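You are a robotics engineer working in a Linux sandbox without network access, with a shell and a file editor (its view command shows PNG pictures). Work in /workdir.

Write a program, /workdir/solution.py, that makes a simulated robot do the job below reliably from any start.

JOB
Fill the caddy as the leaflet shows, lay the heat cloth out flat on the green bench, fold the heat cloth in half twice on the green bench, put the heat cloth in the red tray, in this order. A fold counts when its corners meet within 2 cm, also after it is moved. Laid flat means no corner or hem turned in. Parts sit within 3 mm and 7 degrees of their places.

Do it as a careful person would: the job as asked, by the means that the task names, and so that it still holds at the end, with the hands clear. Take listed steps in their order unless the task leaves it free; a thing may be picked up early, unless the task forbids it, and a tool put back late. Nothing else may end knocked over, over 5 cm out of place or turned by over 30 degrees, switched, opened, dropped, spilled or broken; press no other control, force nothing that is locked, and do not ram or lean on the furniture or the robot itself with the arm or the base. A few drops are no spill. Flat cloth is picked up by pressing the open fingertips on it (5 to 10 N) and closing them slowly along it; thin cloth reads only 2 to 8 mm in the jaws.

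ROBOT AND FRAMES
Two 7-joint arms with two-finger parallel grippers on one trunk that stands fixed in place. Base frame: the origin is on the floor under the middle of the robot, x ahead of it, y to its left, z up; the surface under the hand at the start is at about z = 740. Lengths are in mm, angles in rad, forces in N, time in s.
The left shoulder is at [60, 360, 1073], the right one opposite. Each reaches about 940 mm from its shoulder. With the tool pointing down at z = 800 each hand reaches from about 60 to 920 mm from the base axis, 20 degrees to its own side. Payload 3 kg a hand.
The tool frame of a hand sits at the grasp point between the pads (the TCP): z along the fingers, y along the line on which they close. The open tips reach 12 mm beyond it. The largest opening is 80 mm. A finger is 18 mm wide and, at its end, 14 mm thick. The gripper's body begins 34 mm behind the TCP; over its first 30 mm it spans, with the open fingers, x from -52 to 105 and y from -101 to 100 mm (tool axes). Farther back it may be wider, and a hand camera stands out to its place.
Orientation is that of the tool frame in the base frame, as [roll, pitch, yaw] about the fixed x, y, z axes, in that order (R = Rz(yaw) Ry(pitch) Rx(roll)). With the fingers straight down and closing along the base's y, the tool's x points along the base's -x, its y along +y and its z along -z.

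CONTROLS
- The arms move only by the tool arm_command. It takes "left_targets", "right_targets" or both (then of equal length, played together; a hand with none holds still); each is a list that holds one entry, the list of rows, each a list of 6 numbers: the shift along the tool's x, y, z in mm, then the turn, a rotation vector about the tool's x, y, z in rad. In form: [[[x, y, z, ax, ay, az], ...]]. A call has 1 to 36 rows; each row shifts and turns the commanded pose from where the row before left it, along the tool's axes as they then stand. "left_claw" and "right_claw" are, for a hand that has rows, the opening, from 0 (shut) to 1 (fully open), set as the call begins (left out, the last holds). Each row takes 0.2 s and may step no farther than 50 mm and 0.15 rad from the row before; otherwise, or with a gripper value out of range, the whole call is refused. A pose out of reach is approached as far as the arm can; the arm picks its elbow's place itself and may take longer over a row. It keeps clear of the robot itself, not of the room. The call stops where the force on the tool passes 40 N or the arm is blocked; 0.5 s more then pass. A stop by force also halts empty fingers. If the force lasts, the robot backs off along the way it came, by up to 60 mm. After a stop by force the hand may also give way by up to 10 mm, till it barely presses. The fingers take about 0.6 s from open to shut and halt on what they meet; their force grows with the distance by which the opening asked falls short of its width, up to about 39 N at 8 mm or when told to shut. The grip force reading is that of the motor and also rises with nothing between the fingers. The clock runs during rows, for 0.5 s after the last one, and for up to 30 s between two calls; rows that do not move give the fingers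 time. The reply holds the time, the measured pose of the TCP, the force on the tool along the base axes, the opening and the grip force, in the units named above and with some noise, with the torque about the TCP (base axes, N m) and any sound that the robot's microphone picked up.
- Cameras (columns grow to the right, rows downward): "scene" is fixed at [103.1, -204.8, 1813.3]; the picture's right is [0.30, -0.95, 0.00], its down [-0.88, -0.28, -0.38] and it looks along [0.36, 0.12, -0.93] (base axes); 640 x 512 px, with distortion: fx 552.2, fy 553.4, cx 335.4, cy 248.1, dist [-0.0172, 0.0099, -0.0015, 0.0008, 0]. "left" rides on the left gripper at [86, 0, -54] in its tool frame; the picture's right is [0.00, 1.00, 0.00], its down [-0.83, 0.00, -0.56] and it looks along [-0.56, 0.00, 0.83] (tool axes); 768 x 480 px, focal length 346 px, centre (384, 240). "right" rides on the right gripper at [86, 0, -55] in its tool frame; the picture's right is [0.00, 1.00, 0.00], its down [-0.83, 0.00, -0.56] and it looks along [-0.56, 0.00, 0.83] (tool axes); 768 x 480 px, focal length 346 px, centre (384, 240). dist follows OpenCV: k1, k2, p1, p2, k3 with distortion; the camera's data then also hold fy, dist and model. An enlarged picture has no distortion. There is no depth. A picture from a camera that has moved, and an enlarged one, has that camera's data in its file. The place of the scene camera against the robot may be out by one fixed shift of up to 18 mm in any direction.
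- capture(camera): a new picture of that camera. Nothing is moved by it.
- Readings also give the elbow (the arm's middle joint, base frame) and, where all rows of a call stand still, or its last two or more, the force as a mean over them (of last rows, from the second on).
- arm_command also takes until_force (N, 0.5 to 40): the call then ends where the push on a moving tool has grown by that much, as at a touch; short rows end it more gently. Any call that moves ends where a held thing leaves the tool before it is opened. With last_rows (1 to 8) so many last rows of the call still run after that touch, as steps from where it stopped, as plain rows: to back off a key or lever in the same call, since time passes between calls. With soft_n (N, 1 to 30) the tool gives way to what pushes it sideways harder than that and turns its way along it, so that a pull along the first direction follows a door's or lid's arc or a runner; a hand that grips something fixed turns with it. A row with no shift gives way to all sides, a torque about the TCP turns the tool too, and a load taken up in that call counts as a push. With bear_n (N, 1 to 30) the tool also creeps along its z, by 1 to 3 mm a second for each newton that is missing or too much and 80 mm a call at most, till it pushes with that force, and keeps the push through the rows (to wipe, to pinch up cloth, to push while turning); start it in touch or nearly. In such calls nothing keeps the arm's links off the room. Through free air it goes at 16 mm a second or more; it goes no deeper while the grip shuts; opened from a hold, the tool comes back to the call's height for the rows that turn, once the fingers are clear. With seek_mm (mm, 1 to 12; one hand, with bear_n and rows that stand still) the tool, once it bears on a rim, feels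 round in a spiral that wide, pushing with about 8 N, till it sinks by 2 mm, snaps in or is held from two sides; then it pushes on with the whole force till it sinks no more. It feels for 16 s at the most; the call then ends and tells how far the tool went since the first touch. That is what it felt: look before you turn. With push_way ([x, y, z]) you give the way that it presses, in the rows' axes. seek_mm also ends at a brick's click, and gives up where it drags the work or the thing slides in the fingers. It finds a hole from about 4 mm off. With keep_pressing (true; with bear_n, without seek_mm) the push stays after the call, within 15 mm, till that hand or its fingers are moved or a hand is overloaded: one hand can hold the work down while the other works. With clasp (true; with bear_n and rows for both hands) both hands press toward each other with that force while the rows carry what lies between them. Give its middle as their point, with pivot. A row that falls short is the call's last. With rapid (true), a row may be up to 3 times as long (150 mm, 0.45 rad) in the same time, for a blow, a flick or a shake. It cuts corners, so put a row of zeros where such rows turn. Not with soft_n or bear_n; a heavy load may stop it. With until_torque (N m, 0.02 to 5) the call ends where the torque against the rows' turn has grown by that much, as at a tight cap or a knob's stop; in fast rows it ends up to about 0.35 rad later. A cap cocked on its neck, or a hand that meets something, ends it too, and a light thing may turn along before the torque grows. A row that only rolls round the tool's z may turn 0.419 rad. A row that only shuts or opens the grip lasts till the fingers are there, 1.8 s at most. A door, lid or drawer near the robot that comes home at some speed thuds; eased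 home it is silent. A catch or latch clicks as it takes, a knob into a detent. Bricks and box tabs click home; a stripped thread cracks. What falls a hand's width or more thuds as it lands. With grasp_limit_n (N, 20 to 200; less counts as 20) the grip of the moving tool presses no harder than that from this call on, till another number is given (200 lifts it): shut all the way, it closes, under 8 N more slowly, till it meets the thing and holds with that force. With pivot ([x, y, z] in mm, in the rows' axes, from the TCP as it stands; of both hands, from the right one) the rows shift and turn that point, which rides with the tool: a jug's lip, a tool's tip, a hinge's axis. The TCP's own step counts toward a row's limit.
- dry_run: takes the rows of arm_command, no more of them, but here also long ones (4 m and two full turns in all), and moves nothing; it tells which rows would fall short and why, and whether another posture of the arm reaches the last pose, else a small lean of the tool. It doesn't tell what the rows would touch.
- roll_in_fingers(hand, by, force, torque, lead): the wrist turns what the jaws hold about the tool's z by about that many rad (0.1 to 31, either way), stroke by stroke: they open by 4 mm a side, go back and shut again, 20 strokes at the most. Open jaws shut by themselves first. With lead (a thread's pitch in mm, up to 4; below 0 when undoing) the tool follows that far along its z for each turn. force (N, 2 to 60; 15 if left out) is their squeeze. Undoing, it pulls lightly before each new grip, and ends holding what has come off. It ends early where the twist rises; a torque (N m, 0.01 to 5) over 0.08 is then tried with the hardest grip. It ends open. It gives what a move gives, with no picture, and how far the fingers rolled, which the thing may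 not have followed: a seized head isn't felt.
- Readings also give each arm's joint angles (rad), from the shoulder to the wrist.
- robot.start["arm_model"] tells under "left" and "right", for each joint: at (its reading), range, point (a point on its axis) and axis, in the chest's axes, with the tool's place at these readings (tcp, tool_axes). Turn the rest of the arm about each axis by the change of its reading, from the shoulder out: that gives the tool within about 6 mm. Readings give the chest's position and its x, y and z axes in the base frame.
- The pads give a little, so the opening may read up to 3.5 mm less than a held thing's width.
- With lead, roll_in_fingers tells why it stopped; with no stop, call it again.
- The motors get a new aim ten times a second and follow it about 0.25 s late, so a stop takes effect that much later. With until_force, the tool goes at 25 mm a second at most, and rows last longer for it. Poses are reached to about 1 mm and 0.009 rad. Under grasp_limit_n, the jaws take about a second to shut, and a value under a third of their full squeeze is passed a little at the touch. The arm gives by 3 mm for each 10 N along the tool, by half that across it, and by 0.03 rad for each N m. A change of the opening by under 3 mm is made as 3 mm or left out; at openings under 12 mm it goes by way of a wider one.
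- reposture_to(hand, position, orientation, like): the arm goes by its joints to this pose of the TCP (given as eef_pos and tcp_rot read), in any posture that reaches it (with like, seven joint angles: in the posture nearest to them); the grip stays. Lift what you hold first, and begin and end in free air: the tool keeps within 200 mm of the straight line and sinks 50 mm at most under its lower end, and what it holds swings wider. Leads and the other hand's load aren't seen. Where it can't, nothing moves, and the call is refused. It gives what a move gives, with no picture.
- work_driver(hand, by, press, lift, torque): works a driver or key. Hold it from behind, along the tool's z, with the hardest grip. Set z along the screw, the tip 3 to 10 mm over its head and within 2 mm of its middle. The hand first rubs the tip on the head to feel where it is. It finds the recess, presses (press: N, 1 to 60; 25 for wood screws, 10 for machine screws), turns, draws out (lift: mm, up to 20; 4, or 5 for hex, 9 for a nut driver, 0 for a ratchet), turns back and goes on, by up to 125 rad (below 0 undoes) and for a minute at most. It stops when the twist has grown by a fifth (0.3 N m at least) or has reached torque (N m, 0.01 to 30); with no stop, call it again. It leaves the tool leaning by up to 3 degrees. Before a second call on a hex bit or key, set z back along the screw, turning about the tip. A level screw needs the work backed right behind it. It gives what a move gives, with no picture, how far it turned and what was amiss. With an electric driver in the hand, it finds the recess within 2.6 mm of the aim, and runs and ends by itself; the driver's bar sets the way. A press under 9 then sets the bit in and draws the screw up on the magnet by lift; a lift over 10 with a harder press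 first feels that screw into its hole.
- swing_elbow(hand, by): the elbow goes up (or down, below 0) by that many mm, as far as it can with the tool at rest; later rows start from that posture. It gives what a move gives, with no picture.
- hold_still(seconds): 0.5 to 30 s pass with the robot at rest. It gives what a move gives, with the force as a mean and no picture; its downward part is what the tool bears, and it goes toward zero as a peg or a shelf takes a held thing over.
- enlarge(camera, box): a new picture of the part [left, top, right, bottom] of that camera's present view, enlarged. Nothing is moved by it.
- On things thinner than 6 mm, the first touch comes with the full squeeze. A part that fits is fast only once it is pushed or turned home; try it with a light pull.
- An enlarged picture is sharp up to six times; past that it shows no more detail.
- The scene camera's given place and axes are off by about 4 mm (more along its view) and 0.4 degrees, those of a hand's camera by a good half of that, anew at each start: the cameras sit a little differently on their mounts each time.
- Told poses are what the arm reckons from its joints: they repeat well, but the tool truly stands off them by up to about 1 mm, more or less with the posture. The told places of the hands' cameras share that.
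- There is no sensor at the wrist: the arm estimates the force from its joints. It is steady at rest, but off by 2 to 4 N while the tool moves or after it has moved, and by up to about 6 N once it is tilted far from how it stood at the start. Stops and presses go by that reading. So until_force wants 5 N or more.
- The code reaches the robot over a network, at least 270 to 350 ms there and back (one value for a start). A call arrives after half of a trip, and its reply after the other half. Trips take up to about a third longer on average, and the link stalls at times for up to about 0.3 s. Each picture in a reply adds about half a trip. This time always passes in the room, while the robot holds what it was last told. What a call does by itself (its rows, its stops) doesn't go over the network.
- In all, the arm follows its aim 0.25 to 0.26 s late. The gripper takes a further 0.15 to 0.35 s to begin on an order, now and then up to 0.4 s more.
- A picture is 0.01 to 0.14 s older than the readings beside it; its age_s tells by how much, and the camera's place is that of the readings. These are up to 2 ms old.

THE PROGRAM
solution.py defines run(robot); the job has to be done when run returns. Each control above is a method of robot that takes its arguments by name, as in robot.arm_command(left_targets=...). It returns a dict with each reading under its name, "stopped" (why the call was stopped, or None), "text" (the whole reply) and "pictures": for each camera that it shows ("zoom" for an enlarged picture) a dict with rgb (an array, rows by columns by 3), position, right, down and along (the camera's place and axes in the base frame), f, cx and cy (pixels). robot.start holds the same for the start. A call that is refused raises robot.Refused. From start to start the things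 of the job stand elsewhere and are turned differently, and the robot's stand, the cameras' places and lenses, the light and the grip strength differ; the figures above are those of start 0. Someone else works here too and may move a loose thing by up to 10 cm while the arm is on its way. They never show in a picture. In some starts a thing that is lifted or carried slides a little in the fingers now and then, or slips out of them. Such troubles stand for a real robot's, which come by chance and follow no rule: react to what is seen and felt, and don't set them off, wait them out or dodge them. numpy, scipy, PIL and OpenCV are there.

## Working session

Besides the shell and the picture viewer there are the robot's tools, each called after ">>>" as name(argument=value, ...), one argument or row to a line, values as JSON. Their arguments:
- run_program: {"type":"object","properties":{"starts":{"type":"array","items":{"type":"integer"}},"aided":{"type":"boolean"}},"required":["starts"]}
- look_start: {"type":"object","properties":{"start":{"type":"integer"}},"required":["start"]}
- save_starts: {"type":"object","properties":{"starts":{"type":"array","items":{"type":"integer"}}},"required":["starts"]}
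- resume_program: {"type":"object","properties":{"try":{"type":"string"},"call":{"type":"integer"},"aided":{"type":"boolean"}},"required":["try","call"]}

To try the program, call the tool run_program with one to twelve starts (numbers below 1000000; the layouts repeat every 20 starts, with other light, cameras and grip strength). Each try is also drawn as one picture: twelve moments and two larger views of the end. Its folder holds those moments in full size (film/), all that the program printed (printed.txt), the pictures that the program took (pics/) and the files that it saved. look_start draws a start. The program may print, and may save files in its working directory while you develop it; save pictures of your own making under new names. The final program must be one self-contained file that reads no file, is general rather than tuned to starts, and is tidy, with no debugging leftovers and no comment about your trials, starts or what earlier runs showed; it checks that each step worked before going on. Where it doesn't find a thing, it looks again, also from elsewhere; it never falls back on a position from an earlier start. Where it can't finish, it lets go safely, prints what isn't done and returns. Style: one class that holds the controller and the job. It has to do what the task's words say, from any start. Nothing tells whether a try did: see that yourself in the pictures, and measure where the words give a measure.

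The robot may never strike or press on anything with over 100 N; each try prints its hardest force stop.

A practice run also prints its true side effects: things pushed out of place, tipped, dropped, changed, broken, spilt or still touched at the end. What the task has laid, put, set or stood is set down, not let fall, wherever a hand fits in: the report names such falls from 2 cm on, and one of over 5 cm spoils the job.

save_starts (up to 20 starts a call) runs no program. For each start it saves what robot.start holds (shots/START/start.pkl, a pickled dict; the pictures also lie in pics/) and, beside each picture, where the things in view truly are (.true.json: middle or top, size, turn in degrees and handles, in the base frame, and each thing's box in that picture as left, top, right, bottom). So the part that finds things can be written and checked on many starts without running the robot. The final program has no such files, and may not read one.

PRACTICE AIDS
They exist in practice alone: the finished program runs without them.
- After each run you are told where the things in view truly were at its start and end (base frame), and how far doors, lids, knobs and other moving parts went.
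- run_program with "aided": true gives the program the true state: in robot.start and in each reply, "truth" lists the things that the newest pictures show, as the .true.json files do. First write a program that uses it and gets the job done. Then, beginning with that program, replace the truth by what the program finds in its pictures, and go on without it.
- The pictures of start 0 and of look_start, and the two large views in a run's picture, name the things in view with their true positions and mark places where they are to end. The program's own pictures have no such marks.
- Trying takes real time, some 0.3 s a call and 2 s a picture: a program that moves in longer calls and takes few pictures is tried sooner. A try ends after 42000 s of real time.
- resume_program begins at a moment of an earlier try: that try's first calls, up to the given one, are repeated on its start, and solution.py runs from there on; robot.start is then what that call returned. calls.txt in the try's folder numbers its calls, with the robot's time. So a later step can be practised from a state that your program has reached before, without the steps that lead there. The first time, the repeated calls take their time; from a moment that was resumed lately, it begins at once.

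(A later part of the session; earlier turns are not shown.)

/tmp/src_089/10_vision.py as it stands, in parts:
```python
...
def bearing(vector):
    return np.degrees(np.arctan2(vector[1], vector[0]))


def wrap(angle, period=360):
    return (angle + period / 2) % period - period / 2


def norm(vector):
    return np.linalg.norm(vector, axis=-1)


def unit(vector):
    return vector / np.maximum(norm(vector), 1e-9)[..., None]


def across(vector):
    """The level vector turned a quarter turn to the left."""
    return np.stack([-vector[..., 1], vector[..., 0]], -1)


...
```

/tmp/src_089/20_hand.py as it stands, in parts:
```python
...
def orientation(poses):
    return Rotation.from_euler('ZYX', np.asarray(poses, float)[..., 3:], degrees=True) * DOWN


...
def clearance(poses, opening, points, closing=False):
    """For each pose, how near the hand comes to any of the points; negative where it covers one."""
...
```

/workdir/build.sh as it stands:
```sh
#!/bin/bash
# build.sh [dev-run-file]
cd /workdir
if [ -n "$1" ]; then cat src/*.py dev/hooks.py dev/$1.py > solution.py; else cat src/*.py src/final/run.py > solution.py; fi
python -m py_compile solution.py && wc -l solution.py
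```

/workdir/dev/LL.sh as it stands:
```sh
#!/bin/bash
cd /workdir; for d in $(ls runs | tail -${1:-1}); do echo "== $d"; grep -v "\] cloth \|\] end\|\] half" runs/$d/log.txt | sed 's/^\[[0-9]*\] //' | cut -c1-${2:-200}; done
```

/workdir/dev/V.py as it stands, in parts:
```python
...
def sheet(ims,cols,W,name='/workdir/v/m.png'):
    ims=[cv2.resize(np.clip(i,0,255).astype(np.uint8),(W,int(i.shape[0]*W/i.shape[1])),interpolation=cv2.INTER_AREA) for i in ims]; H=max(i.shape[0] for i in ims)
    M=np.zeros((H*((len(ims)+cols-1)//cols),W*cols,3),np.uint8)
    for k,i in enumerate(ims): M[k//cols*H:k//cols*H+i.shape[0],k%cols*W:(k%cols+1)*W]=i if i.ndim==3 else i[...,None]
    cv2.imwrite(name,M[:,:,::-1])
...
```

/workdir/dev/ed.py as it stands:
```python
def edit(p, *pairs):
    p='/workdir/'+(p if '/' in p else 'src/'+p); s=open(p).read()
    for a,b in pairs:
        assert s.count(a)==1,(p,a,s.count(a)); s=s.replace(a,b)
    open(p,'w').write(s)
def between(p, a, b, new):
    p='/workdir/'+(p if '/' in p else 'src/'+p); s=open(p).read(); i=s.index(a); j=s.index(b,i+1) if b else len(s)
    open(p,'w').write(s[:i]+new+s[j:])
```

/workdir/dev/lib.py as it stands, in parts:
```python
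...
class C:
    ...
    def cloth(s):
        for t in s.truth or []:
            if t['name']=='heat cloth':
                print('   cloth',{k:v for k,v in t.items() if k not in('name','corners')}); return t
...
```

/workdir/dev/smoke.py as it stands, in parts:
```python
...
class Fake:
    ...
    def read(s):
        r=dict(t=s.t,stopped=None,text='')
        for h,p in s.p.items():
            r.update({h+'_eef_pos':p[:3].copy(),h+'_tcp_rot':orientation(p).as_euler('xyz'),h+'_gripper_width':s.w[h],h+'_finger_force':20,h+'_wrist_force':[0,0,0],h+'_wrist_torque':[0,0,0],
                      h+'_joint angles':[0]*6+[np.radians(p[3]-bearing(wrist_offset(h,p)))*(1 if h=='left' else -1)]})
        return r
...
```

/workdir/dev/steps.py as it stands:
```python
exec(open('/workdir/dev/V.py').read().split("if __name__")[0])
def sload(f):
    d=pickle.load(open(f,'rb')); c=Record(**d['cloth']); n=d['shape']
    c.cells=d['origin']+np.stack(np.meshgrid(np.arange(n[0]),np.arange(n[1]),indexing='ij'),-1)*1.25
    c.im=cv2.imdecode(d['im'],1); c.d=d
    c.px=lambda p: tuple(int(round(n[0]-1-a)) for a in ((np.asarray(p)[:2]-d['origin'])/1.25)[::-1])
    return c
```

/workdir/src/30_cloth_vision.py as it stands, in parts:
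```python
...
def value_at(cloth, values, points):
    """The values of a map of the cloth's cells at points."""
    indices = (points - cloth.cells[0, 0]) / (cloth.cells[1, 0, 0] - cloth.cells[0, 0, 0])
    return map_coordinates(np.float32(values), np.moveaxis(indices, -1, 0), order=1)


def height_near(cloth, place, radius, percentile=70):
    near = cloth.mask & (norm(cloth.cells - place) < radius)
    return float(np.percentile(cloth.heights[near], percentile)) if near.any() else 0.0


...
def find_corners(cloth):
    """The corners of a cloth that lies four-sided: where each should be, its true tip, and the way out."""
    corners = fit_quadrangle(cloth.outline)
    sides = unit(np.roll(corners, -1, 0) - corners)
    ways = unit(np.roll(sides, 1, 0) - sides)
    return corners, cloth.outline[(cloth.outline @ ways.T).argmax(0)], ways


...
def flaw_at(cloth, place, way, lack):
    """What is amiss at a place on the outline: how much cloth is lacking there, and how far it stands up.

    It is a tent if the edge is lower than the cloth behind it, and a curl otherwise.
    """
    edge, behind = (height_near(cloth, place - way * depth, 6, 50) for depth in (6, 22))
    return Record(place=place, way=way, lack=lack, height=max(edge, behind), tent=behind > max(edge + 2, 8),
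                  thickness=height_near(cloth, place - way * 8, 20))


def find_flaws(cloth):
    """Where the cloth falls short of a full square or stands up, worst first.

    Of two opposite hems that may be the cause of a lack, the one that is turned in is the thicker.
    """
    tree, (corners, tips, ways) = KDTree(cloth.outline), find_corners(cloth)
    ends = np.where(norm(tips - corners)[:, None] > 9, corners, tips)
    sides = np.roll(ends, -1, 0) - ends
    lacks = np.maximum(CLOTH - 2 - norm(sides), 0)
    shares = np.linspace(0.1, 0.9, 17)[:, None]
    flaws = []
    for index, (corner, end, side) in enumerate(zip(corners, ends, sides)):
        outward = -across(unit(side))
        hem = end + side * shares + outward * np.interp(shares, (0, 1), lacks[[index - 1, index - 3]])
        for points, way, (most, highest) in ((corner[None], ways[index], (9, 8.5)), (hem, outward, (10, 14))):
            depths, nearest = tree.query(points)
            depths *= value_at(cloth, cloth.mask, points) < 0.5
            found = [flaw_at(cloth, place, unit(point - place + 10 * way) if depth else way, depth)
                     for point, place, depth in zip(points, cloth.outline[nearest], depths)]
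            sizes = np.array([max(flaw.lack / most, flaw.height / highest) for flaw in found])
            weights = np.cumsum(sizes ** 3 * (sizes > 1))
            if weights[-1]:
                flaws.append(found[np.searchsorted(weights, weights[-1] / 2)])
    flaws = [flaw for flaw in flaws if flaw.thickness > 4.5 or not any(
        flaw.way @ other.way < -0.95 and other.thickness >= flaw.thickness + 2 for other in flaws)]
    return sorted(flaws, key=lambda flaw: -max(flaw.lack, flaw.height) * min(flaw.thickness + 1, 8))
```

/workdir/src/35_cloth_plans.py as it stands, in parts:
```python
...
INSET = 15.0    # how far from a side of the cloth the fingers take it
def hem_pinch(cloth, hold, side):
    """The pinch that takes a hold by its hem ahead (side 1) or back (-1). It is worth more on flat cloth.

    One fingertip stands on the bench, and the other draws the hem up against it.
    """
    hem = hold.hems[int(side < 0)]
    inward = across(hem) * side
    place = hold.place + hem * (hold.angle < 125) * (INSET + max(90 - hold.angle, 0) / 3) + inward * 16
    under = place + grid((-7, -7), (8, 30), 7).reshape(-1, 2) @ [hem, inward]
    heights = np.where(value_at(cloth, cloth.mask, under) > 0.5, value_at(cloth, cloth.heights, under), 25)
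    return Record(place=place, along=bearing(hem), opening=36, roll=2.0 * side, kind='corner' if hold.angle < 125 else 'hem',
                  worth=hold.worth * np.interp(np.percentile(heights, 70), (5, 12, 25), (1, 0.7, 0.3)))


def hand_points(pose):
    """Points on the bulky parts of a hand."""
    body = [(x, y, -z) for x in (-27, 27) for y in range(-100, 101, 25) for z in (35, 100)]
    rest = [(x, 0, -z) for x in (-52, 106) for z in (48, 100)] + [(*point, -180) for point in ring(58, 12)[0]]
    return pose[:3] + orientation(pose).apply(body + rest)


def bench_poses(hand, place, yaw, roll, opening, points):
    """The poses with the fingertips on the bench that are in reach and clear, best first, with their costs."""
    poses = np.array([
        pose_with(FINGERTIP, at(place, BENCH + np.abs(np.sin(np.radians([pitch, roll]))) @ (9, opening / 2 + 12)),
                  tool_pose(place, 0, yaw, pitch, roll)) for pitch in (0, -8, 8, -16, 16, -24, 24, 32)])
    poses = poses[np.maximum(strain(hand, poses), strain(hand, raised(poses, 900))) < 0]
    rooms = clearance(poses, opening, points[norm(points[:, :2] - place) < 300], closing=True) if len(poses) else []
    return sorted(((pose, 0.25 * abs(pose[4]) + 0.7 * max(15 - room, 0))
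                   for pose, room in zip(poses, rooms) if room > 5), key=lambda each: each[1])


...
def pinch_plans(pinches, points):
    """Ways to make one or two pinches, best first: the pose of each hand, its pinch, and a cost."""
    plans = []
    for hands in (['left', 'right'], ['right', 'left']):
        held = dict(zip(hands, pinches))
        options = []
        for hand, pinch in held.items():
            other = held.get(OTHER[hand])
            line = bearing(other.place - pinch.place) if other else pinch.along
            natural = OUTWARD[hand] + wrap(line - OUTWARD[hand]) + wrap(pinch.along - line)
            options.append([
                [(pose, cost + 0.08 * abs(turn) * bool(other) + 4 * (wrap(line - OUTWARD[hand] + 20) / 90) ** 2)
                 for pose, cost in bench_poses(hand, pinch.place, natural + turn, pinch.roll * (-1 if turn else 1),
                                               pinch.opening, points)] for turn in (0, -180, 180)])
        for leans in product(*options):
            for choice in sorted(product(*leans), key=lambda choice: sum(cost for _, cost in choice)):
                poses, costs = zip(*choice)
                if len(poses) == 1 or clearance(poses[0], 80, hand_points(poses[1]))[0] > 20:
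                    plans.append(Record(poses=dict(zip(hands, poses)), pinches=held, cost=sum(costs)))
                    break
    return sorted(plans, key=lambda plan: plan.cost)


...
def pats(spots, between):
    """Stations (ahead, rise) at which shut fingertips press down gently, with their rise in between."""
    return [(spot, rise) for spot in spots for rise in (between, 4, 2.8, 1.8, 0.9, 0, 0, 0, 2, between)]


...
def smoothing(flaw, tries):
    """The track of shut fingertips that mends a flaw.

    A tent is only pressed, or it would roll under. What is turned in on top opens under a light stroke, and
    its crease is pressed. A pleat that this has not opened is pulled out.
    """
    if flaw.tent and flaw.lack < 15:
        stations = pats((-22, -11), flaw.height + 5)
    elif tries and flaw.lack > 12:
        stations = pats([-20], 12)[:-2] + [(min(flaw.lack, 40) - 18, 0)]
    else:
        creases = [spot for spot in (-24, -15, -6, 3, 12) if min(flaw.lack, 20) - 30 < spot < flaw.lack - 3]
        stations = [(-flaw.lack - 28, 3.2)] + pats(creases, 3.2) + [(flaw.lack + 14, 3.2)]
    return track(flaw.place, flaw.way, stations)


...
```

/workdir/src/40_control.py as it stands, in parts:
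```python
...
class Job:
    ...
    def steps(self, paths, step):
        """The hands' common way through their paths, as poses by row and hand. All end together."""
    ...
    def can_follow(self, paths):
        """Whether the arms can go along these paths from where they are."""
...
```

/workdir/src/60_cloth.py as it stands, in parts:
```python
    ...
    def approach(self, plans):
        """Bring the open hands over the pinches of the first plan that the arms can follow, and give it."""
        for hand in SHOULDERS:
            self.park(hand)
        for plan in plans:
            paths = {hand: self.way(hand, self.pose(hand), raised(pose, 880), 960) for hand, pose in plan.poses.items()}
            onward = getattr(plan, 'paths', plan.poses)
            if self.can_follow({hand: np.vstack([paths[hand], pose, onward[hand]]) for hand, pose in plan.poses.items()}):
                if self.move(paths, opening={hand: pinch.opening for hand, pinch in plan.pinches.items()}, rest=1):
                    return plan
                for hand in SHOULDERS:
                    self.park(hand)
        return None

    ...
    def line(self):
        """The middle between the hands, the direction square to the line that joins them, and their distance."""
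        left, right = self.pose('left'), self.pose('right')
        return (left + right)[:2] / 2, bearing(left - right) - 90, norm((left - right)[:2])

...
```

```bash
cd /workdir && cat > dev/P1.py <<'E'
# P1.py run:start:step:corner ... -> height profile at a corner (rows: along hem from the tip, cols: inward)
import sys; exec(open('/workdir/dev/steps.py').read())
ims=[]
for a in sys.argv[1:]:
    r,s,n,k=a.split(':'); c=sload(f'/workdir/runs/{r}_start{s}/steps/{int(n):02d}.pkl'); T=np.array(c.d['truth']['own_corners']); t=T[int(k)]
    corners,tips,ways=find_corners(c); i=norm(corners-t[:2]).argmin(); u=unit(corners[i-1]-corners[i]); v=unit(corners[i-3]-corners[i])
    if abs(u[0])<abs(v[0]): u,v=v,u
    print(a,'true corner in',((t[:2]-corners[i])@u).round(),'along',((t[:2]-corners[i])@v).round(),'z',t[2]-741)
    for al in (4,12,24,40,56):
        P=corners[i]+v*al+u*np.arange(0,70,4)[:,None]; h=value_at(c,c.heights,P); m=value_at(c,c.mask,P)>.5
        print(f'  {al:2d}',' '.join(f'{x:2.0f}' if y else ' .' for x,y in zip(h,m)))
    x,y=c.px(corners[i]+20*(u+v)); ims.append(cv2.resize(c.im[y-40:y+40,x-40:x+40],(320,320),interpolation=cv2.INTER_CUBIC))
sheet(ims,6,300)
E
python dev/P1.py 097:142:3:1 097:146:3:1 097:147:4:1 097:150:5:1 097:142:6:1 097:142:3:0 097:142:4:1 097:147:4:3 097:150:6:3
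```

```text
097:142:3:1 true corner in 17.0 along 8.0 z 0.0
   4  .  .  .  . 13 14 14 12  9  8  6  6  5  5  5  5  5  5
  12  .  .  .  . 15 17 19 16  8  6  4  1  2  2  4  4  1  1
  24  .  .  .  . 15 17 17  8  6  2  2  2  3  3  2  2  2  3
  40  .  .  7 10 12 15 16  5  4  2  2  2  2  2  2  2  2  2
  56  .  5  7  9 10  9  6  5  4  3  3  3  2  2  2  2  2  2
097:146:3:1 true corner in 16.0 along 6.0 z 0.0
   4  .  .  . 11 12 13 12  9  7  6  5  4  4  4  4  3  3  3
  12  .  .  . 11 13 14 15  6  6  4  3 -1 -1 -1 -1 -2 -1  0
  24  .  .  . 10 12 13 12  5  0 -2 -1  0  1  0 -2 -1  0  0
  40  .  .  4  6  9 10  2  2 -0 -1 -1 -2 -2 -2 -2 -1 -1 -1
  56  .  1  3  6  8  9  4  3  1  0  1  1  0  0  0  0 -1 -2
097:147:4:1 true corner in 19.0 along 12.0 z 0.0
   4  .  .  . 47 19 12 11 10  8  8  6  5  5  5  4  4  4  4
  12  .  .  .  . 14 15 17 12  4  3  2  2  3  3  2  1  1  2
  24  .  .  7 10 13 15 13  5  6  4  4  4  5  4  3  3  2  3
  40  8 10 13 15 11  3  3  1  1  4  5  6  6  7  5  4  3  2
  56  4  6  6  1  2  2  2  2  3  4  5  6  6  5  5  4  3  3
097:150:5:1 true corner in 16.0 along 10.0 z 0.0
   4  .  .  .  . 13 13 12  9  7  6  5  5  4  5  4  3  3  4
  12  .  .  .  . 15 17 17 16 12 12 12 10  9  9  9  8  5  1
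  24  .  .  .  . 13 14 15  6  5  1  1  2  2  2  2  2  2  2
  40  .  .  3  6 10 12  6  5  3  1  1  1  1  1  2  2  2  2
  56  .  3  4  5  6  6  6  4  3  3  2  3  3  2  2  2  2  2
097:142:6:1 true corner in 14.0 along 7.0 z 18.0
   4  .  . 17 17 10  7  8  7  7  7  7  6  6  6  6  6  6  5
  12  .  . 17 17 17  3  3  2  1  1  2  2  1  1  1  2  2  1
  24  . 13 15 13  3  4  4  3  3  2  2  2  2  2  2  2  2  2
  40  5  6  6  1  1  1  2  2  3  3  3  3  3  2  2  2  2  2
  56  4  5  3  2  2  2  2  2  3  3  3  2  2  2  3  2  2  2
097:142:3:0 true corner in 4.0 along 1.0 z 0.0
   4  .  3  5  7  9  9  9  7  6  4  4  4  4  4  3  3  4  4
  12  .  4  6  8  9  9  7  6  5  4  3  4  4  3  3  3  3  3
  24  .  4  6  7  8  9  8  6  4  4  4  3  3  3  3  3  3  2
  40  .  5  6  7  8  8  7  6  4  3  3  3  2  2  2  2  2  2
  56  3  5  6  6  7  7  6  5  3  3  2  2  2  2  2  2  2  2
097:142:4:1 true corner in 27.0 along 10.0 z 0.0
   4  .  .  .  6  7  8  8  8  8  8  6  5  5  5  5  4  5  5
  12  .  .  . 10 11 12 13  6  6  5  4  2  2  2  2  1  0  1
  24  .  .  . 12 14 15 14  9  6  5  5  4  5  4  3  2  2  2
  40  .  6  9 11 13 15  6  6  5  4  4  4  3  3  3  3  2  2
  56  6  8  9  4  4  4  4  4  4  3  3  2  1  1  1  2  2  2
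097:147:4:3 true corner in 7.0 along 9.0 z 10.0
   4  .  .  .  .  6  5  6  6  7  7  5  5  4  3  2  2  2  2
  12  .  5  7  8  8  8  7  7  6  5  5  4  3  3  3  3  3  2
  24  .  8  8  8  8  8  7  5  4  4  4  3  3  2  2  2  2  3
  40 10 10  7  4  3  2  2  2  2  2  1  2  2  2  2  2  2  2
  56  5  5  4  2  2  2  2  2  2  2  2  2  2  3  3  3  4  4
097:150:6:3 true corner in 19.0 along 13.0 z 14.0
   4  .  .  .  .  9  6  4  3  3  4  3  3  4  4  3  3  3  3
  12  .  .  . 13 12  9  3  2  2  2  3  2  2  2  2  2  2  2
  24  . 15 17 10  4  3  2  2  2  2  2  2  2  2  2  2  2  2
  40  . 15 15  6  4  3  3  3  2  2  2  2  2  2  3  4  4  4
  56  . 11  9  5  5  5  5  5  5  5  4  4  3  4  4  4  4  4
```

View /workdir/v/m.png

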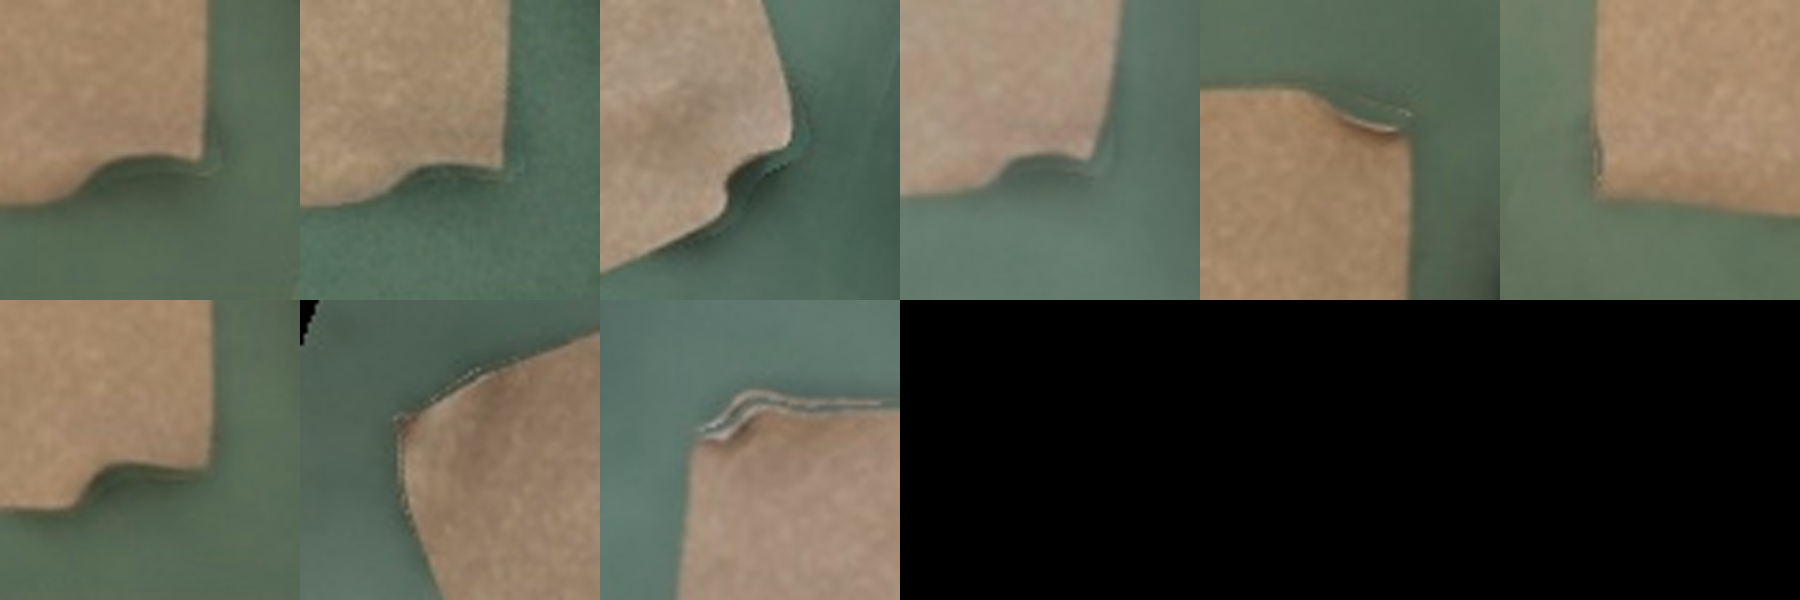

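```bash
cd /workdir && cat > dev/P2.py <<'E'
# P2.py RUN -> table of hem/corner pinches: pose, low edge relative to the cloth, result
import sys,re; exec(open('/workdir/dev/steps.py').read())
for d in sorted(glob.glob(f'/workdir/runs/{sys.argv[1]}_start*')):
    L=open(d+'/log.txt').read().split('\n')
    for i,l in enumerate(L):
        m=re.search(r'STEP (\d+)',l)
        if not m or not L[i+1].split('] ')[-1].startswith('kinds'): continue
        res=next((x for x in L[i+2:i+8] if ' pinch ' in x),None)
        if res is None: continue
        res={h:(z,w,f) for h,z,w,f in eval(res.split('pinch ')[1])}
        c=sload(f'{d}/steps/{int(m.group(1)):02d}.pkl'); p=c.d['plan']
        for h,pose in p.poses.items():
            pi=p.pinches[h]; R=orientation(pose)
            pts=[(pose[:3]+R.apply((x,y,12))) for y in (-18,18) for x in (-9,9)]; pts=np.array(pts)
            from scipy.ndimage import distance_transform_edt as edt
            sd=(edt(c.mask)-edt(~c.mask))*1.25; D=value_at(c,sd,pts[:,:2]); H=value_at(c,c.heights,pts[:,:2])
            o=0 if D[:2].mean()<D[2:].mean() else 2; n=2-o
            lo=int(pts[n+1,2]<pts[n,2])
            print(d[-3:],m.group(1),h[0],pi.kind[:2],pose[3:].round().astype(int),'outer',D[[o+lo,o+1-lo]].round().astype(int),'inner',D[[n+lo,n+1-lo]].round().astype(int),'h',H[n:n+2].round().astype(int),'dz',(pts[n:n+2,2].min()-pts[o:o+2,2].min()).round(1),res[h], 'MISS' if res[h][1]<.9 else '')
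E
python dev/P2.py 097
```

```text
140 1 r co [20  0  2] outer [-2 -1] inner [22  4] h [5 7] dz 1.3 (754.5, 2.2, 42.8) 
140 1 l he [-93   0  -2] outer [-2 -3] inner [35 35] h [4 2] dz 1.3 (755.5, 2.5, 42.7) 
140 2 l co [-71   0   2] outer [-2 -2] inner [23  5] h [2 5] dz 1.3 (755.9, 1.8, 42.7) 
140 2 r co [109   0  -2] outer [-2 -3] inner [24  6] h [2 8] dz 1.3 (756.2, 1.8, 43.5) 
140 8 l he [-116    0    2] outer [-2 -1] inner [34 35] h [5 5] dz 1.3 (764.0, 3.2, 42.6) 
140 9 l co [-179   -8    2] outer [3 4] inner [11 28] h [35 24] dz 1.2 (758.4, 1.8, 43.4) 
140 9 r co [81  8 -2] outer [-2 -3] inner [24  6] h [4 5] dz 1.2 (756.7, 2.5, 42.8) 
141 1 r co [10  0  2] outer [-2 -2] inner [23  5] h [ 8 15] dz 1.3 (754.3, 1.9, 40.8) 
141 1 l he [-63   0  -2] outer [-2 -3] inner [34 33] h [ 9 15] dz 1.3 (754.7, 3.0, 41.1) 
141 2 l co [-7  0  2] outer [-2 -2] inner [24  6] h [3 4] dz 1.3 (754.5, 2.3, 41.1) 
141 2 r co [172   0  -2] outer [-2 -3] inner [23  5] h [3 6] dz 1.3 (754.3, 1.9, 41.4) 
141 8 r co [92  0  2] outer [-2  0] inner [28 10] h [5 8] dz 1.3 (755.7, 8.7, 20.8) 
141 8 l co [-81   0  -2] outer [-2 -1] inner [25  7] h [4 5] dz 1.3 (755.6, 3.0, 41.5) 
142 1 r co [-13   0   2] outer [-1 -1] inner [27 10] h [9 7] dz 1.3 (754.4, 2.6, 40.0) 
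142 1 l he [-129   -8   -2] outer [-2 -2] inner [34 35] h [2 6] dz 1.2 (754.5, 2.3, 40.1) 
142 2 l co [-106    0    2] outer [-2 -2] inner [25  7] h [4 4] dz 1.3 (754.2, 2.3, 39.8) 
142 2 r co [90  0 -2] outer [-2 -2] inner [28 10] h [1 5] dz 1.3 (754.9, 2.3, 40.7) 
142 5 r co [81  0  2] outer [1 1] inner [28 10] h [2 7] dz 1.3 (754.4, 2.3, 39.2) 
142 5 l co [-85   0  -2] outer [-2 -2] inner [28 10] h [5 7] dz 1.3 (753.7, 2.6, 40.1) 
143 1 r co [19  0  2] outer [-2 -2] inner [24  6] h [2 3] dz 1.3 (755.0, 2.4, 43.3) 
143 1 l he [-88 -16  -2] outer [-3 -2] inner [34 34] h [ 3 18] dz 1.2 (756.6, 2.2, 44.3) 
143 2 r co [-4  0  2] outer [-2 -2] inner [28 10] h [4 3] dz 1.3 (755.4, 2.7, 10.0) 
143 2 l he [-100  -24   -2] outer [-1 -2] inner [35 35] h [1 1] dz 1.1 (757.2, 2.2, 43.7) 
143 5 l co [-15   0   2] outer [-2 -2] inner [27  9] h [5 7] dz 1.3 (754.8, 2.2, 43.7) 
143 5 r co [161   0  -2] outer [4 3] inner [27  9] h [4 5] dz 1.3 (756.7, 0.0, 34.1) MISS
143 6 l co [-13   0   2] outer [-2 -2] inner [28 11] h [5 7] dz 1.3 (754.9, 2.0, 43.7) 
143 6 r co [164   0  -2] outer [-2 -3] inner [24  6] h [4 3] dz 1.3 (754.7, 1.5, 43.9) 
145 1 r co [1 0 2] outer [-2 -1] inner [28 10] h [4 2] dz 1.3 (755.8, 0.0, 25.3) MISS
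145 1 l he [-112    0   -2] outer [-2 -2] inner [35 35] h [17 14] dz 1.3 (754.1, 2.0, 32.3) 
145 2 l he [-28 -16   2] outer [-2 -2] inner [35 35] h [ 3 11] dz 1.2 (757.7, 2.2, 13.0) 
145 2 r he [198   0  -2] outer [-2 -2] inner [34 34] h [3 6] dz 1.3 (755.3, 0.0, 24.9) MISS
145 3 r co [8 0 2] outer [-2 -1] inner [25  8] h [4 1] dz 1.3 (754.4, 2.5, 32.0) 
145 3 l he [-50 -24  -2] outer [-2 -2] inner [35 35] h [ 3 13] dz 1.1 (756.8, 2.8, 6.7) 
145 4 l co [0 0 2] outer [-2 -2] inner [27  9] h [3 4] dz 1.3 (754.7, 2.5, 31.6) 
145 4 r co [171   0  -2] outer [4 3] inner [24  6] h [5 5] dz 1.3 (759.0, 4.8, 32.2) 
145 5 l co [-86   0   2] outer [-1 -1] inner [28 11] h [ 8 15] dz 1.3 (758.1, 3.1, 32.3) 
145 5 r he [186   0  -2] outer [-1 -3] inner [29 34] h [6 6] dz 1.3 (755.0, 2.8, 10.8) 
146 1 r co [15  0  2] outer [-2 -2] inner [27  9] h [5 2] dz 1.3 (755.3, 2.5, 33.1) 
146 1 l he [-85   0  -2] outer [-3 -2] inner [34 35] h [2 6] dz 1.3 (755.4, 2.5, 32.8) 
146 2 l co [-90   8   2] outer [-2 -2] inner [23  5] h [2 5] dz 1.2 (756.5, 2.5, 33.8) 
146 2 r co [87  0 -2] outer [-2 -3] inner [26  8] h [1 5] dz 1.3 (756.3, 2.5, 32.9) 
147 1 r co [5 0 2] outer [-2 -1] inner [26  9] h [6 3] dz 1.3 (756.5, 0.0, 27.0) MISS
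147 1 l co [-95   0  -2] outer [-2 -2] inner [34 21] h [62 42] dz 1.3 (754.8, 1.9, 34.3) 
147 2 r co [12  0  2] outer [-2 -2] inner [24  6] h [3 2] dz 1.3 (754.8, 2.9, 5.7) 
147 2 l he [-70   0  -2] outer [-3 -3] inner [33 25] h [3 5] dz 1.3 (755.3, 1.9, 34.1) 
147 3 l co [-68   0   2] outer [-2 -1] inner [22  5] h [2 3] dz 1.3 (754.5, 2.4, 34.1) 
147 3 r co [117   0  -2] outer [-2 -2] inner [28 10] h [ 3 10] dz 1.3 (755.2, 2.9, 6.0) 
148 1 r co [23  0  2] outer [-2 -1] inner [23  6] h [7 4] dz 1.3 (754.5, 2.6, 33.6) 
148 1 l co [-67   0  -2] outer [-1  1] inner [33 16] h [10  9] dz 1.3 (755.1, 3.4, 33.9) 
148 2 l co [-98   0   2] outer [-2 -2] inner [25  7] h [2 4] dz 1.3 (755.9, 2.4, 33.8) 
148 2 r co [91  0 -2] outer [2 1] inner [27  9] h [3 5] dz 1.3 (757.1, 0.0, 24.5) MISS
148 3 l co [-106    0    2] outer [-2 -2] inner [34 16] h [2 1] dz 1.3 (754.5, 2.4, 33.9) 
148 3 r co [91  0 -2] outer [-2 -3] inner [26  8] h [2 4] dz 1.3 (755.9, 1.8, 33.7) 
148 9 l he [-115    0    2] outer [-2 -2] inner [35 35] h [5 6] dz 1.3 (758.2, 3.4, 33.4) 
149 1 r co [25  0  2] outer [-2 -2] inner [25  7] h [3 6] dz 1.3 (754.9, 2.5, 40.2) 
149 1 l he [-80   0  -2] outer [-1 -2] inner [35 35] h [3 5] dz 1.3 (753.7, 2.2, 39.9) 
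149 9 l co [-123    0    2] outer [-2 -2] inner [32 14] h [8 8] dz 1.3 (761.2, 6.2, 18.4) 
149 10 l co [-135    0    2] outer [3 3] inner [28 11] h [23 14] dz 1.3 (756.6, 2.5, 39.8) 
149 10 r co [73  0 -2] outer [-2 -2] inner [28 10] h [3 5] dz 1.3 (757.3, 2.5, 40.4) 
149 11 r co [72 32  2] outer [-2 -2] inner [25 10] h [7 8] dz 1.1 (758.0, 1.7, 39.2) 
149 11 l co [-101    0   -2] outer [-2 -2] inner [26  9] h [2 3] dz 1.3 (754.7, 2.2, 39.4) 
150 1 r co [10  0  2] outer [-2 -2] inner [25  7] h [7 5] dz 1.3 (754.8, 2.4, 44.0) 
150 1 l he [-104  -16   -2] outer [-2 -2] inner [35 34] h [2 6] dz 1.2 (755.6, 2.2, 44.0) 
150 2 r co [-6  0  2] outer [2 1] inner [28 10] h [4 5] dz 1.3 (756.4, 0.0, 32.9) MISS
150 2 l co [-195   16   -2] outer [3 3] inner [21  4] h [ 4 17] dz 1.2 (755.7, 0.0, 34.1) MISS
150 3 r he [-3  0  2] outer [-1 -1] inner [36 35] h [2 2] dz 1.3 (755.2, 2.4, 43.9) 
150 3 l co [-105    0   -2] outer [-2 -2] inner [23  5] h [11  9] dz 1.3 (754.2, 3.1, 41.2) 
150 4 l co [-85   0   2] outer [-2 -2] inner [25  7] h [3 4] dz 1.3 (755.3, 2.9, 8.9) 
150 4 r co [117  16  -2] outer [-2 -2] inner [25  7] h [4 5] dz 1.2 (757.2, 2.4, 43.6) 
150 7 l co [-95   0   2] outer [-2 -1] inner [27  9] h [2 3] dz 1.3 (754.8, 2.6, 18.8) 
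150 7 r co [84  0 -2] outer [-2 -2] inner [26  8] h [2 8] dz 1.3 (754.7, 2.4, 43.2) 
151 1 r co [27  0  2] outer [-2 -2] inner [26  8] h [0 7] dz 1.3 (753.9, 2.5, 41.0) 
151 1 l he [-81  -8  -2] outer [-2 -2] inner [33 35] h [2 3] dz 1.2 (754.3, 2.3, 41.4) 
151 2 l co [-135   32    2] outer [-2 -2] inner [22  7] h [1 1] dz 1.1 (757.5, 2.3, 41.2) 
151 2 r co [90  0 -2] outer [-2 -3] inner [26  8] h [0 0] dz 1.3 (757.1, 0.0, 30.5) MISS
151 3 l co [-128   32    2] outer [-2 -2] inner [21  6] h [2 4] dz 1.1 (758.1, 2.3, 41.1) 
151 3 r co [90  0 -2] outer [-2 -2] inner [28 10] h [ 1 -2] dz 1.3 (756.8, 0.0, 31.8) MISS
151 4 l co [-126   32    2] outer [-2 -2] inner [28 12] h [2 3] dz 1.1 (757.1, 2.3, 41.2) 
151 4 r co [89  0 -2] outer [-2 -3] inner [25  7] h [0 4] dz 1.3 (754.6, 2.3, 41.3) 
152 1 l co [-83   0   2] outer [4 3] inner [28 10] h [44 21] dz 1.3 (755.1, 3.5, 9.4) 
152 1 r co [78  0 -2] outer [-2 -2] inner [27  9] h [7 6] dz 1.3 (754.3, 1.9, 34.8) 
152 2 r co [17  8  2] outer [-2 -3] inner [ 8 -3] h [ 7 11] dz 1.2 (758.6, 8.6, 9.6) 
152 2 l co [-124    0   -2] outer [-2 -2] inner [27  9] h [2 2] dz 1.3 (754.2, 2.6, 35.4) 
```

```bash
cd /workdir && grep -n "STEP\|move\|reset\|can_follow" runs/097_start145/log.txt | sed 's/\[\[.*\]\] //' | cut -c1-420 | head -30; grep -l "move (" runs/097*/log.txt | xargs grep -c "move ("
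```

```text
39:[402] STEP 1 {'right': (([ 542., -152.,  753.,    1.,    0.,    2.]), 36), 'left': (([ 688.,  -45.,  753., -112.,    0.,   -2.]), 36)}
44:[455] can_follow no
45:[455] can_follow no
46:[455] can_follow no
47:[455] can_follow no
48:[462] move (['stopped in row 12 (left hand): the arm was blocked (arm near the other arm); the commanded pose is now the measured one'], [('left', ([506., -14., 991.,  -7.,   1.,   2.]), ([ 544., -147.,  880.,    4.,    0.,    2.])), ('right', ([ 626., -148.,  989.,   53.,   -5.,    2.]), ([712., -39., 880.,  66.,  -8.,   2.]))])
49:[471] can_follow no
50:[471] can_follow no
51:[476] move (['stopped in row 12 (left hand): the arm was blocked (arm near the other arm); the commanded pose is now the measured one'], [('left', ([536., -21., 989.,  -4., -11.,   2.]), ([ 581., -144.,  880.,    8.,  -16.,    2.])), ('right', ([ 627., -158.,  990.,   51.,    1.,    1.]), ([701., -61., 880.,  62.,   0.,   2.]))])
52:[484] can_follow no
53:[488] move (['stopped in row 12 (left hand): the arm was blocked (arm near the other arm); the commanded pose is now the measured one'], [('left', ([538., -15., 985.,  -4.,  -5.,   2.]), ([ 583., -144.,  880.,    8.,   -8.,    2.])), ('right', ([ 638., -153.,  988.,   59.,   -5.,    1.]), ([712., -40., 880.,  73.,  -8.,   2.]))])
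54:[500] move (['stopped in row 12 (left hand): the arm was blocked (arm near the other arm); the commanded pose is now the measured one'], [('left', ([546., -10., 986.,  -2., -11.,   2.]), ([ 594., -142.,  880.,   11.,  -16.,    2.])), ('right', ([ 640., -158.,  986.,   54.,   -5.,    2.]), ([712., -39., 880.,  66.,  -8.,   2.]))])
55:[509] can_follow no
56:[513] move (['stopped in row 12 (left hand): the arm was blocked (arm near the other arm); the commanded pose is now the measured one'], [('left', ([512., -26., 986.,  -6.,   1.,   2.]), ([ 544., -147.,  880.,    4.,    0.,    2.])), ('right', ([ 608., -189.,  991.,   47.,    6.,    2.]), ([682., -95., 880.,  57.,   8.,   2.]))])
57:[522] can_follow no
58:[522] can_follow no
59:[526] move (['stopped in row 11 (left hand): the force on the tool passed its limit at 81 N (the readings are from after the stop) (hand on the other arm); the commanded pose is now the measured one'], [('left', ([544.,   3., 997.,  -2., -17.,   2.]), ([ 605., -140.,  880.,   14.,  -24.,    2.])), ('right', ([ 618., -161.,  997.,   57.,   -5.,    1.]), ([712., -40., 880.,  73.,  -8.,   2.]))])
60:[534] can_follow no
61:[534] can_follow no
62:[543] STEP 2 {'left': (([503., -65., 755., -28., -16.,   2.]), 36), 'right': (([ 622., -135.,  753.,  198.,    0.,   -2.]), 36)}
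67:[602] can_follow no
68:[602] can_follow no
69:[606] move (['stopped in row 12 (left hand): the arm was blocked (arm near the other arm); the commanded pose is now the measured one'], [('left', ([511., -28., 987.,  -3.,   0.,   2.]), ([ 544., -143.,  880.,    8.,    0.,    2.])), ('right', ([ 634., -146.,  988.,   53.,   -5.,    2.]), ([707., -48., 880.,  64.,  -8.,   2.]))])
70:[615] can_follow no
71:[615] can_follow no
72:[615] can_follow no
73:[621] STEP 3 {'right': (([ 544., -143.,  753.,    8.,    0.,    2.]), 36), 'left': (([682.,   7., 756., -50., -24.,  -2.]), 36)}
83:[698] STEP 4 {'left': (([ 431., -229.,  753.,    0.,    0.,    2.]), 36), 'right': (([ 718., -212.,  753.,  171.,    0.,   -2.]), 36)}
86:[716] move (['left hand out of reach, approached as far as the arm can: row 23 (row 23: the arm would meet the other arm; short by 2.0 mm and 0.07 rad)', 'right hand out of reach, approached as far as the arm can: row 23 (row 23: the arm would meet the other arm; short by 2.0 mm and 0.087 rad)', 'stopped in row 23 (left hand): the arm was blocked (arm near the other arm); the commanded pose is now the measured one
88:[718] move (['stopped in row 4 (left hand): the arm was blocked (arm near the other arm); the commanded pose is now the measured one'], [('left', ([ 435., -209.,  944., -156.,  -16.,   18.]), ([ 510.,   19., 1120.,  -75.,    0.,    0.])), ('right', ([ 704., -186.,  944.,   18.,   -8.,  -19.]), ([ 590., -279., 1120.,  105.,    0.,    0.]))])
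runs/097_start140/log.txt:3
runs/097_start141/log.txt:3
runs/097_start145/log.txt:11
runs/097_start146/log.txt:3
runs/097_start147/log.txt:2
runs/097_start148/log.txt:1
runs/097_start149/log.txt:1
runs/097_start150/log.txt:2
runs/097_start152/log.txt:2
```

```bash
cd /workdir && for s in 140 141 146 147 148 149 150 152; do grep "move (" runs/097_start$s/log.txt | sed "s/; the commanded pose is now the measured one//; s/(the readings are from after the stop)//; s/^/$s /" | cut -c1-260; done; grep -n "def wrap" -A4 src/10_vision.py; sed -n 1,60p src/10_vision.py
```

```text
140 [721] move (['stopped in row 2 (left hand): the held thing left the tool'], [('left', ([ 462., -150.,  758., -116.,   -1.,    2.]), ([ 462., -151.,  760., -116.,   -0.,    2.]))])
140 [734] move (['left hand out of reach, approached as far as the arm can: row 4 (row 4: the arm would meet the other arm; short by 16.0 mm and 0.035 rad)'], [('left', ([ 436., -215., 1198.,   65.,   24.,   10.]), ([ 391., -310., 1200.,   65.,   40.,   10.]))
140 [793] move (['right hand out of reach, approached as far as the arm can: row 16 (row 16: the arm would meet the other arm; short by 16.0 mm and 0.122 rad)'], [('left', ([ 451.,  -43., 1119.,  -70.,    0.,    0.]), ([ 452.,  -42., 1120.,  -70.,    0.,    0.
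141 [108] move (['stopped in row 5 (left hand): the held thing left the tool'], [('left', ([ 590.,  164.,  920., -160.,    0.,    0.]), ([ 596.,  416.,  980., -160.,    0.,   -0.]))])
141 [231] move (['stopped in row 4 (left hand): the held thing left the tool'], [('left', ([503., 271., 882.,  75.,  20.,   0.]), ([647., 464., 948., 100.,  20.,   0.]))])
141 [326] move (['stopped in row 4 (left hand): the held thing left the tool'], [('left', ([424., 174., 871., -50., -10.,   0.]), ([542., 508., 947., -50., -10.,  -0.]))])
146 [835] move (['left hand out of reach, approached as far as the arm can: row 7 (row 7: joint 1 at its end (1 is at the shoulder); short by 19.0 mm and 0.105 rad)'], [('left', ([ 689.,    3.,  960., -143.,    0.,   -0.]), ([ 708.,    5.,  930., -137.,    0.,
146 [837] move (['left hand out of reach, approached as far as the arm can: row 1 (row 1: joint 1 at its end (1 is at the shoulder); short by 30.0 mm and 0.0 rad)'], [('left', ([ 689.,    4.,  971., -143.,    0.,    0.]), ([ 400.,  330., 1080.,  -40.,    0.,  
146 [838] move (['left hand out of reach, approached as far as the arm can: row 1 (row 1: joint 1 at its end (1 is at the shoulder); short by 30.0 mm and 0.0 rad)'], [('left', ([ 690.,    4.,  980., -143.,    0.,    0.]), ([ 689.,    4., 1090., -143.,    0.,  
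147 [572] move (['stopped in row 14 (right hand): the force on the tool passed its limit at 56 N '], [('right', ([ 418., -346.,  755.,   45.,   -0.,    0.]), ([ 390., -375.,  755.,   45.,    0.,    0.]))])
147 [764] move (['stopped in row 12 (right hand): the force on the tool passed its limit at 48 N '], [('right', ([ 402., -348.,  756.,   56.,   16.,    0.]), ([ 381., -379.,  757.,   56.,   16.,    0.]))])
148 [807] move (['stopped in row 3 (left hand): the held thing left the tool'], [('left', ([ 503.,   57.,  757., -115.,   -0.,    2.]), ([ 503.,   57.,  759., -115.,   -0.,    2.]))])
149 [776] move (['stopped in row 3 (right hand): the held thing left the tool'], [('left', ([ 690.,  145.,  756., -135.,   -0.,    2.]), ([ 691.,  144.,  759., -136.,    0.,    2.])), ('right', ([454., -51., 755.,  73.,   0.,  -2.]), ([455., -51., 758.,  73., 
150 [453] move (['right hand out of reach, approached as far as the arm can: row 3 (row 3: the arm would meet the other arm; short by 7.0 mm and 0.0 rad)'], [('right', ([ 384., -132.,  992.,   -6.,    0.,    2.]), ([ 400., -447., 1080.,   20.,    0.,    0.]))]
150 [454] move (['right hand out of reach, approached as far as the arm can: row 1 (row 1: the arm would meet the other arm; short by 33.0 mm and 0.0 rad)'], [('right', ([ 384., -132.,  992.,   -6.,    0.,    2.]), ([ 384., -132., 1090.,   -6.,    0.,    2.]))
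152 [158] move (['stopped in row 5 (left hand): the held thing left the tool'], [('left', ([ 456.,  559.,  898., -100.,    0.,    0.]), ([ 408.,  279.,  948., -100.,    0.,   -0.]))])
152 [642] move (['the right forearm leant on something, up to 44 N', 'hardest press of base, trunk or arm so far: 43 N', 'stopped in row 4 (right hand): the arm was blocked (forearm on something outside)'], [('right', ([ 609., -272.,  784.,  137.,    0.,    0.
68:def wrap(angle, period=360):
69-    return (angle + period / 2) % period - period / 2
70-
71-
72-def norm(vector):
"""Fill the stringer caddy, spread the heat cloth, fold it twice and put it in the red tray.

Lengths are in mm and angles in degrees, in the robot's base frame, unless said otherwise.
"""
from contextlib import suppress
from itertools import combinations, islice, product
from types import SimpleNamespace as Record

import cv2
import numpy as np
from scipy.ndimage import binary_fill_holes, map_coordinates, minimum_filter1d
from scipy.optimize import least_squares
from scipy.spatial import KDTree
from scipy.spatial.transform import Rotation

BENCH = 740.0
UP = np.array([0.0, 0.0, 1.0])

# The caddy in its own frame: x along the rows, y toward the row of tubes.
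CADDY_HALF = (85.0, 55.0)
CADDY_TOP = BENCH + 34
HOLE_FLOOR = BENCH + 8
TUBE_HOLES = [(-63.0, 28.0), (-21.0, 28.0), (21.0, 28.0), (63.0, 28.0)]
DOTS = [(x, 7.0) for x, _ in TUBE_HOLES]
CANDLE_HOLES = [(-60.0, -28.0), (-20.0, -28.0)]
BLOCK_HOLE = (19.0, -28.0)
GLUE_HOLE = (60.0, -28.0)
HOLE_RADII = [11.9] * 4 + [9.7, 9.7, 14.0, 14.9]
TUBE_COLOURS = ('red', 'black', 'blue', 'green')

# Per kind of part: the band of heights that shows its colour, and the heights to grip it at.
TUBE = Record(radius=11.1, height=114.0, band=(101.5, 113.2), grips=(90, 100, 108), square=False)
PARTS = {
    **{colour: TUBE for colour in TUBE_COLOURS},
    'candle': Record(radius=9.0, height=85.0, band=(0.0, 74.8), grips=(58, 65, 72), square=False),
    'block': Record(radius=12.8, height=50.0, band=(0.3, 49.6), grips=(43, 46, 50), square=True),
    'glue': Record(radius=13.8, height=88.0, band=(0.0, 62.0), grips=(57, 61, 65), square=False),
}

# Ranges of log(red/green), log(blue/green) and log(green), each relative to the bench's own.
COLOURS = {
    'red': ((0.7, 9), (-0.17, 0.5), (-9, 9)),
    'black': ((0.02, 0.4), (0.05, 0.48), (-9, -0.15)),
    'blue': ((-0.5, 0.15), (0.48, 9), (-9, 9)),
    'green': ((-9, 0.02), (-9, -0.27), (-9, 9)),
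    'candle': ((0.06, 0.36), (0.01, 0.38), (-0.6, 9)),
    'block': ((0.14, 0.45), (-0.25, 0.2), (-0.85, 9)),
    'glue': ((-9, -0.05), (0.38, 9), (-9, 9)),
    'wood': ((0.35, 0.75), (-0.42, -0.07), (-0.4, 9)),
    'paper': ((0.12, 0.38), (0.0, 0.28), (-0.45, 9)),
    'cloth': ((0.14, 0.62), (-0.35, 0.3), (-9, 9)),
    'bench': ((-0.22, 0.1), (-0.15, 0.27), (-9, 9)),
}


# ---------------------------------------------------------------- geometry

def heading(angle):
    """Level unit vector(s) at the given angle from the x axis."""
    a = np.radians(angle)
```

```bash
cd /workdir && for p in "142 463" "146 690" "147 550"; do set -- $p; awk -v t=$2 'NR<3{next} {print}' runs/097_start$1/calls.txt | grep -n "" | awk -v t=$2 '{print}' | grep -E " (t=)?$(($2))\.| $(($2-1))\.| $(($2+1))\." | cut -c1-150; echo; done; head -3 runs/097_start142/calls.txt | cut -c1-200; cat dev/ed.py; cat dev/mk.sh; grep -n "rail\|1058" src/*.py | head
```

```text
219:221 462.9 s arm_command
220:222 463.2 s enlarge

289:291 690.1 s arm_command
290:292 690.5 s enlarge

247:249 550.2 s arm_command
248:250 550.5 s enlarge

1 1.2 s hold_still
2 1.5 s capture
3 2.0 s capture
def edit(p, *pairs):
    p='/workdir/'+(p if '/' in p else 'src/'+p); s=open(p).read()
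    for a,b in pairs:
        assert s.count(a)==1,(p,a,s.count(a)); s=s.replace(a,b)
    open(p,'w').write(s)
def between(p, a, b, new):
    p='/workdir/'+(p if '/' in p else 'src/'+p); s=open(p).read(); i=s.index(a); j=s.index(b,i+1) if b else len(s)
    open(p,'w').write(s[:i]+new+s[j:])
#!/bin/bash
cd /workdir; cat dev/lab_base.py - > dev/run_lab2.py; cp dev/run_lab2.py /tmp/lab_$(ls runs | tail -1).py; ./build.sh run_lab2
src/35_cloth_plans.py:166:    The way down is shallow at first, so that the hems trail, and then drags the layers no more.
src/35_cloth_plans.py:225:    The cloth trails like a cart, and the hand turns with it. It never hangs, so its layers stay together.
```

```bash
cd /workdir
python - <<'E'
exec(open('/workdir/dev/ed.py').read())
between('35_cloth_plans.py', "    place = hold.place + hem * (hold.angle", "    under = ", '''    place = hold.place + hem * (hold.angle < 125) * (INSET + max(90 - hold.angle, 0) / 3)
    edge = (cloth.outline - place) @ np.transpose([hem, inward])
    place = place + inward * (15 + edge[(np.abs(edge) < (11, 6)).all(1), 1].min(initial=0))
''')
edit('35_cloth_plans.py', ("along=bearing(hem), opening=36, roll=2.0 * side", "along=bearing(hem), opening=39, roll=2.0 * side"),
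 ('''    A tent is only pressed, or it would roll under. What is turned in on top opens under a light stroke, and
    its crease is pressed. A pleat that this has not opened is pulled out.
    """
    if flaw.tent and flaw.lack < 15:
        stations = pats((-22, -11), flaw.height + 5)
''','''    A tent would roll under if stroked: its ridge is pressed inward and down, and then drawn out again. What is
    turned in on top opens under a light stroke, and its crease is pressed. A pleat that stays is pulled out.
    """
    if flaw.tent and flaw.lack < 20:
        ridge = min(1.2 * flaw.lack - 18, 0)
        stations = ([(ridge, flaw.height + 6), (ridge - 1, flaw.height), (0.3 * ridge - 12, 0.55 * flaw.height)]
                    + pats([-17], 3)[2:-2] + [(flaw.lack * share - 17, 0.9) for share in (0.25, 0.5, 0.75, 1)]
                    + pats([flaw.lack - 17], 5)[4:])
'''),
 ('''        held = dict(zip(hands, pinches))
        options = []
''','''        held = dict(zip(hands, pinches))
        if len(held) == 2 and unit(held['left'].place - held['right'].place)[1] < -0.1:
            continue
        options = []
'''))
between('30_cloth_vision.py', '''    It is a tent if the edge''', "def find_flaws", '''    It is a tent if it also stands up well inside the hem's proper line, and a curl otherwise.
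    """
    edge, behind = (height_near(cloth, place - way * depth, 6, 50) for depth in (6, max(25 - lack, 10)))
    high = cloth.mask & (norm(cloth.cells - place) < 36) & (cloth.heights > 0.75 * max(edge, behind))
    if behind > 8 and high.any():
        place = place + across(way) * ((cloth.cells[high].mean(0) - place) @ across(way))
    return Record(place=place, way=way, lack=lack, height=max(edge, behind), tent=behind > 8,
                  thickness=height_near(cloth, place - way * 8, 20))


''')
edit('60_cloth.py', ("return (left + right)[:2] / 2, bearing(left - right) - 90, norm", "return (left + right)[:2] / 2, wrap(bearing(left - right) - 90), norm"),
 ('''            if self.can_follow({hand: np.vstack([paths[hand], pose, onward[hand]]) for hand, pose in plan.poses.items()}):
''','''            if hands_apart(self.steps(paths, 40)) and self.can_follow(
                    {hand: np.vstack([paths[hand], pose, onward[hand]]) for hand, pose in plan.poses.items()}):
'''))
edit('35_cloth_plans.py', ('''def bench_poses(''','''def hands_apart(rows):
    """Whether the hands keep clear of each other in each row of their poses."""
    return all(clearance(one, 80, hand_points(other))[0] > 18 for row in rows for one, other in combinations(row, 2))


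def bench_poses('''))
E
grep -n "wrap(.*180)" src/*.py | cut -c1-160
cat > dev/tflaw.py <<'E'
import sys; exec(open('/workdir/dev/steps.py').read())
for f in sorted(glob.glob(f'/workdir/runs/{sys.argv[1]}/steps/*.pkl')):
    c=sload(f)
    if c.share<.9 or not c.d['truth']: continue
    T=np.array(c.d['truth']['own_corners']); corners=find_corners(c)[0]
    for fl in find_flaws(c):
        k=norm(T[:,:2]-fl.place).argmin()
        if norm(T[k,:2]-fl.place)<45 and fl.lack>7: print(f.split('runs/')[1][9:12],f[-6:-4],k,'lack',round(fl.lack),'h',round(fl.height),'th',round(fl.thickness),'T' if fl.tent else '-','true off',round(norm(corners-T[k,:2]).min()),'z',round(T[k,2]-741),end=' | ')
print()
E
./build.sh run_all && python dev/tflaw.py '097_start1*' | tr '|' '\n' | column -c 200
```

```text
src/35_cloth_plans.py:183:    middle, turn = (left + right)[:2] / 2, wrap(place[2] + 90 - bearing(left - right), 180)
src/35_cloth_plans.py:202:            yield Record(**vars(plan), place=place, paths=paths, turn=wrap(place[2] - facing_angle, 180))
2176 solution.pybash: column: command not found
```

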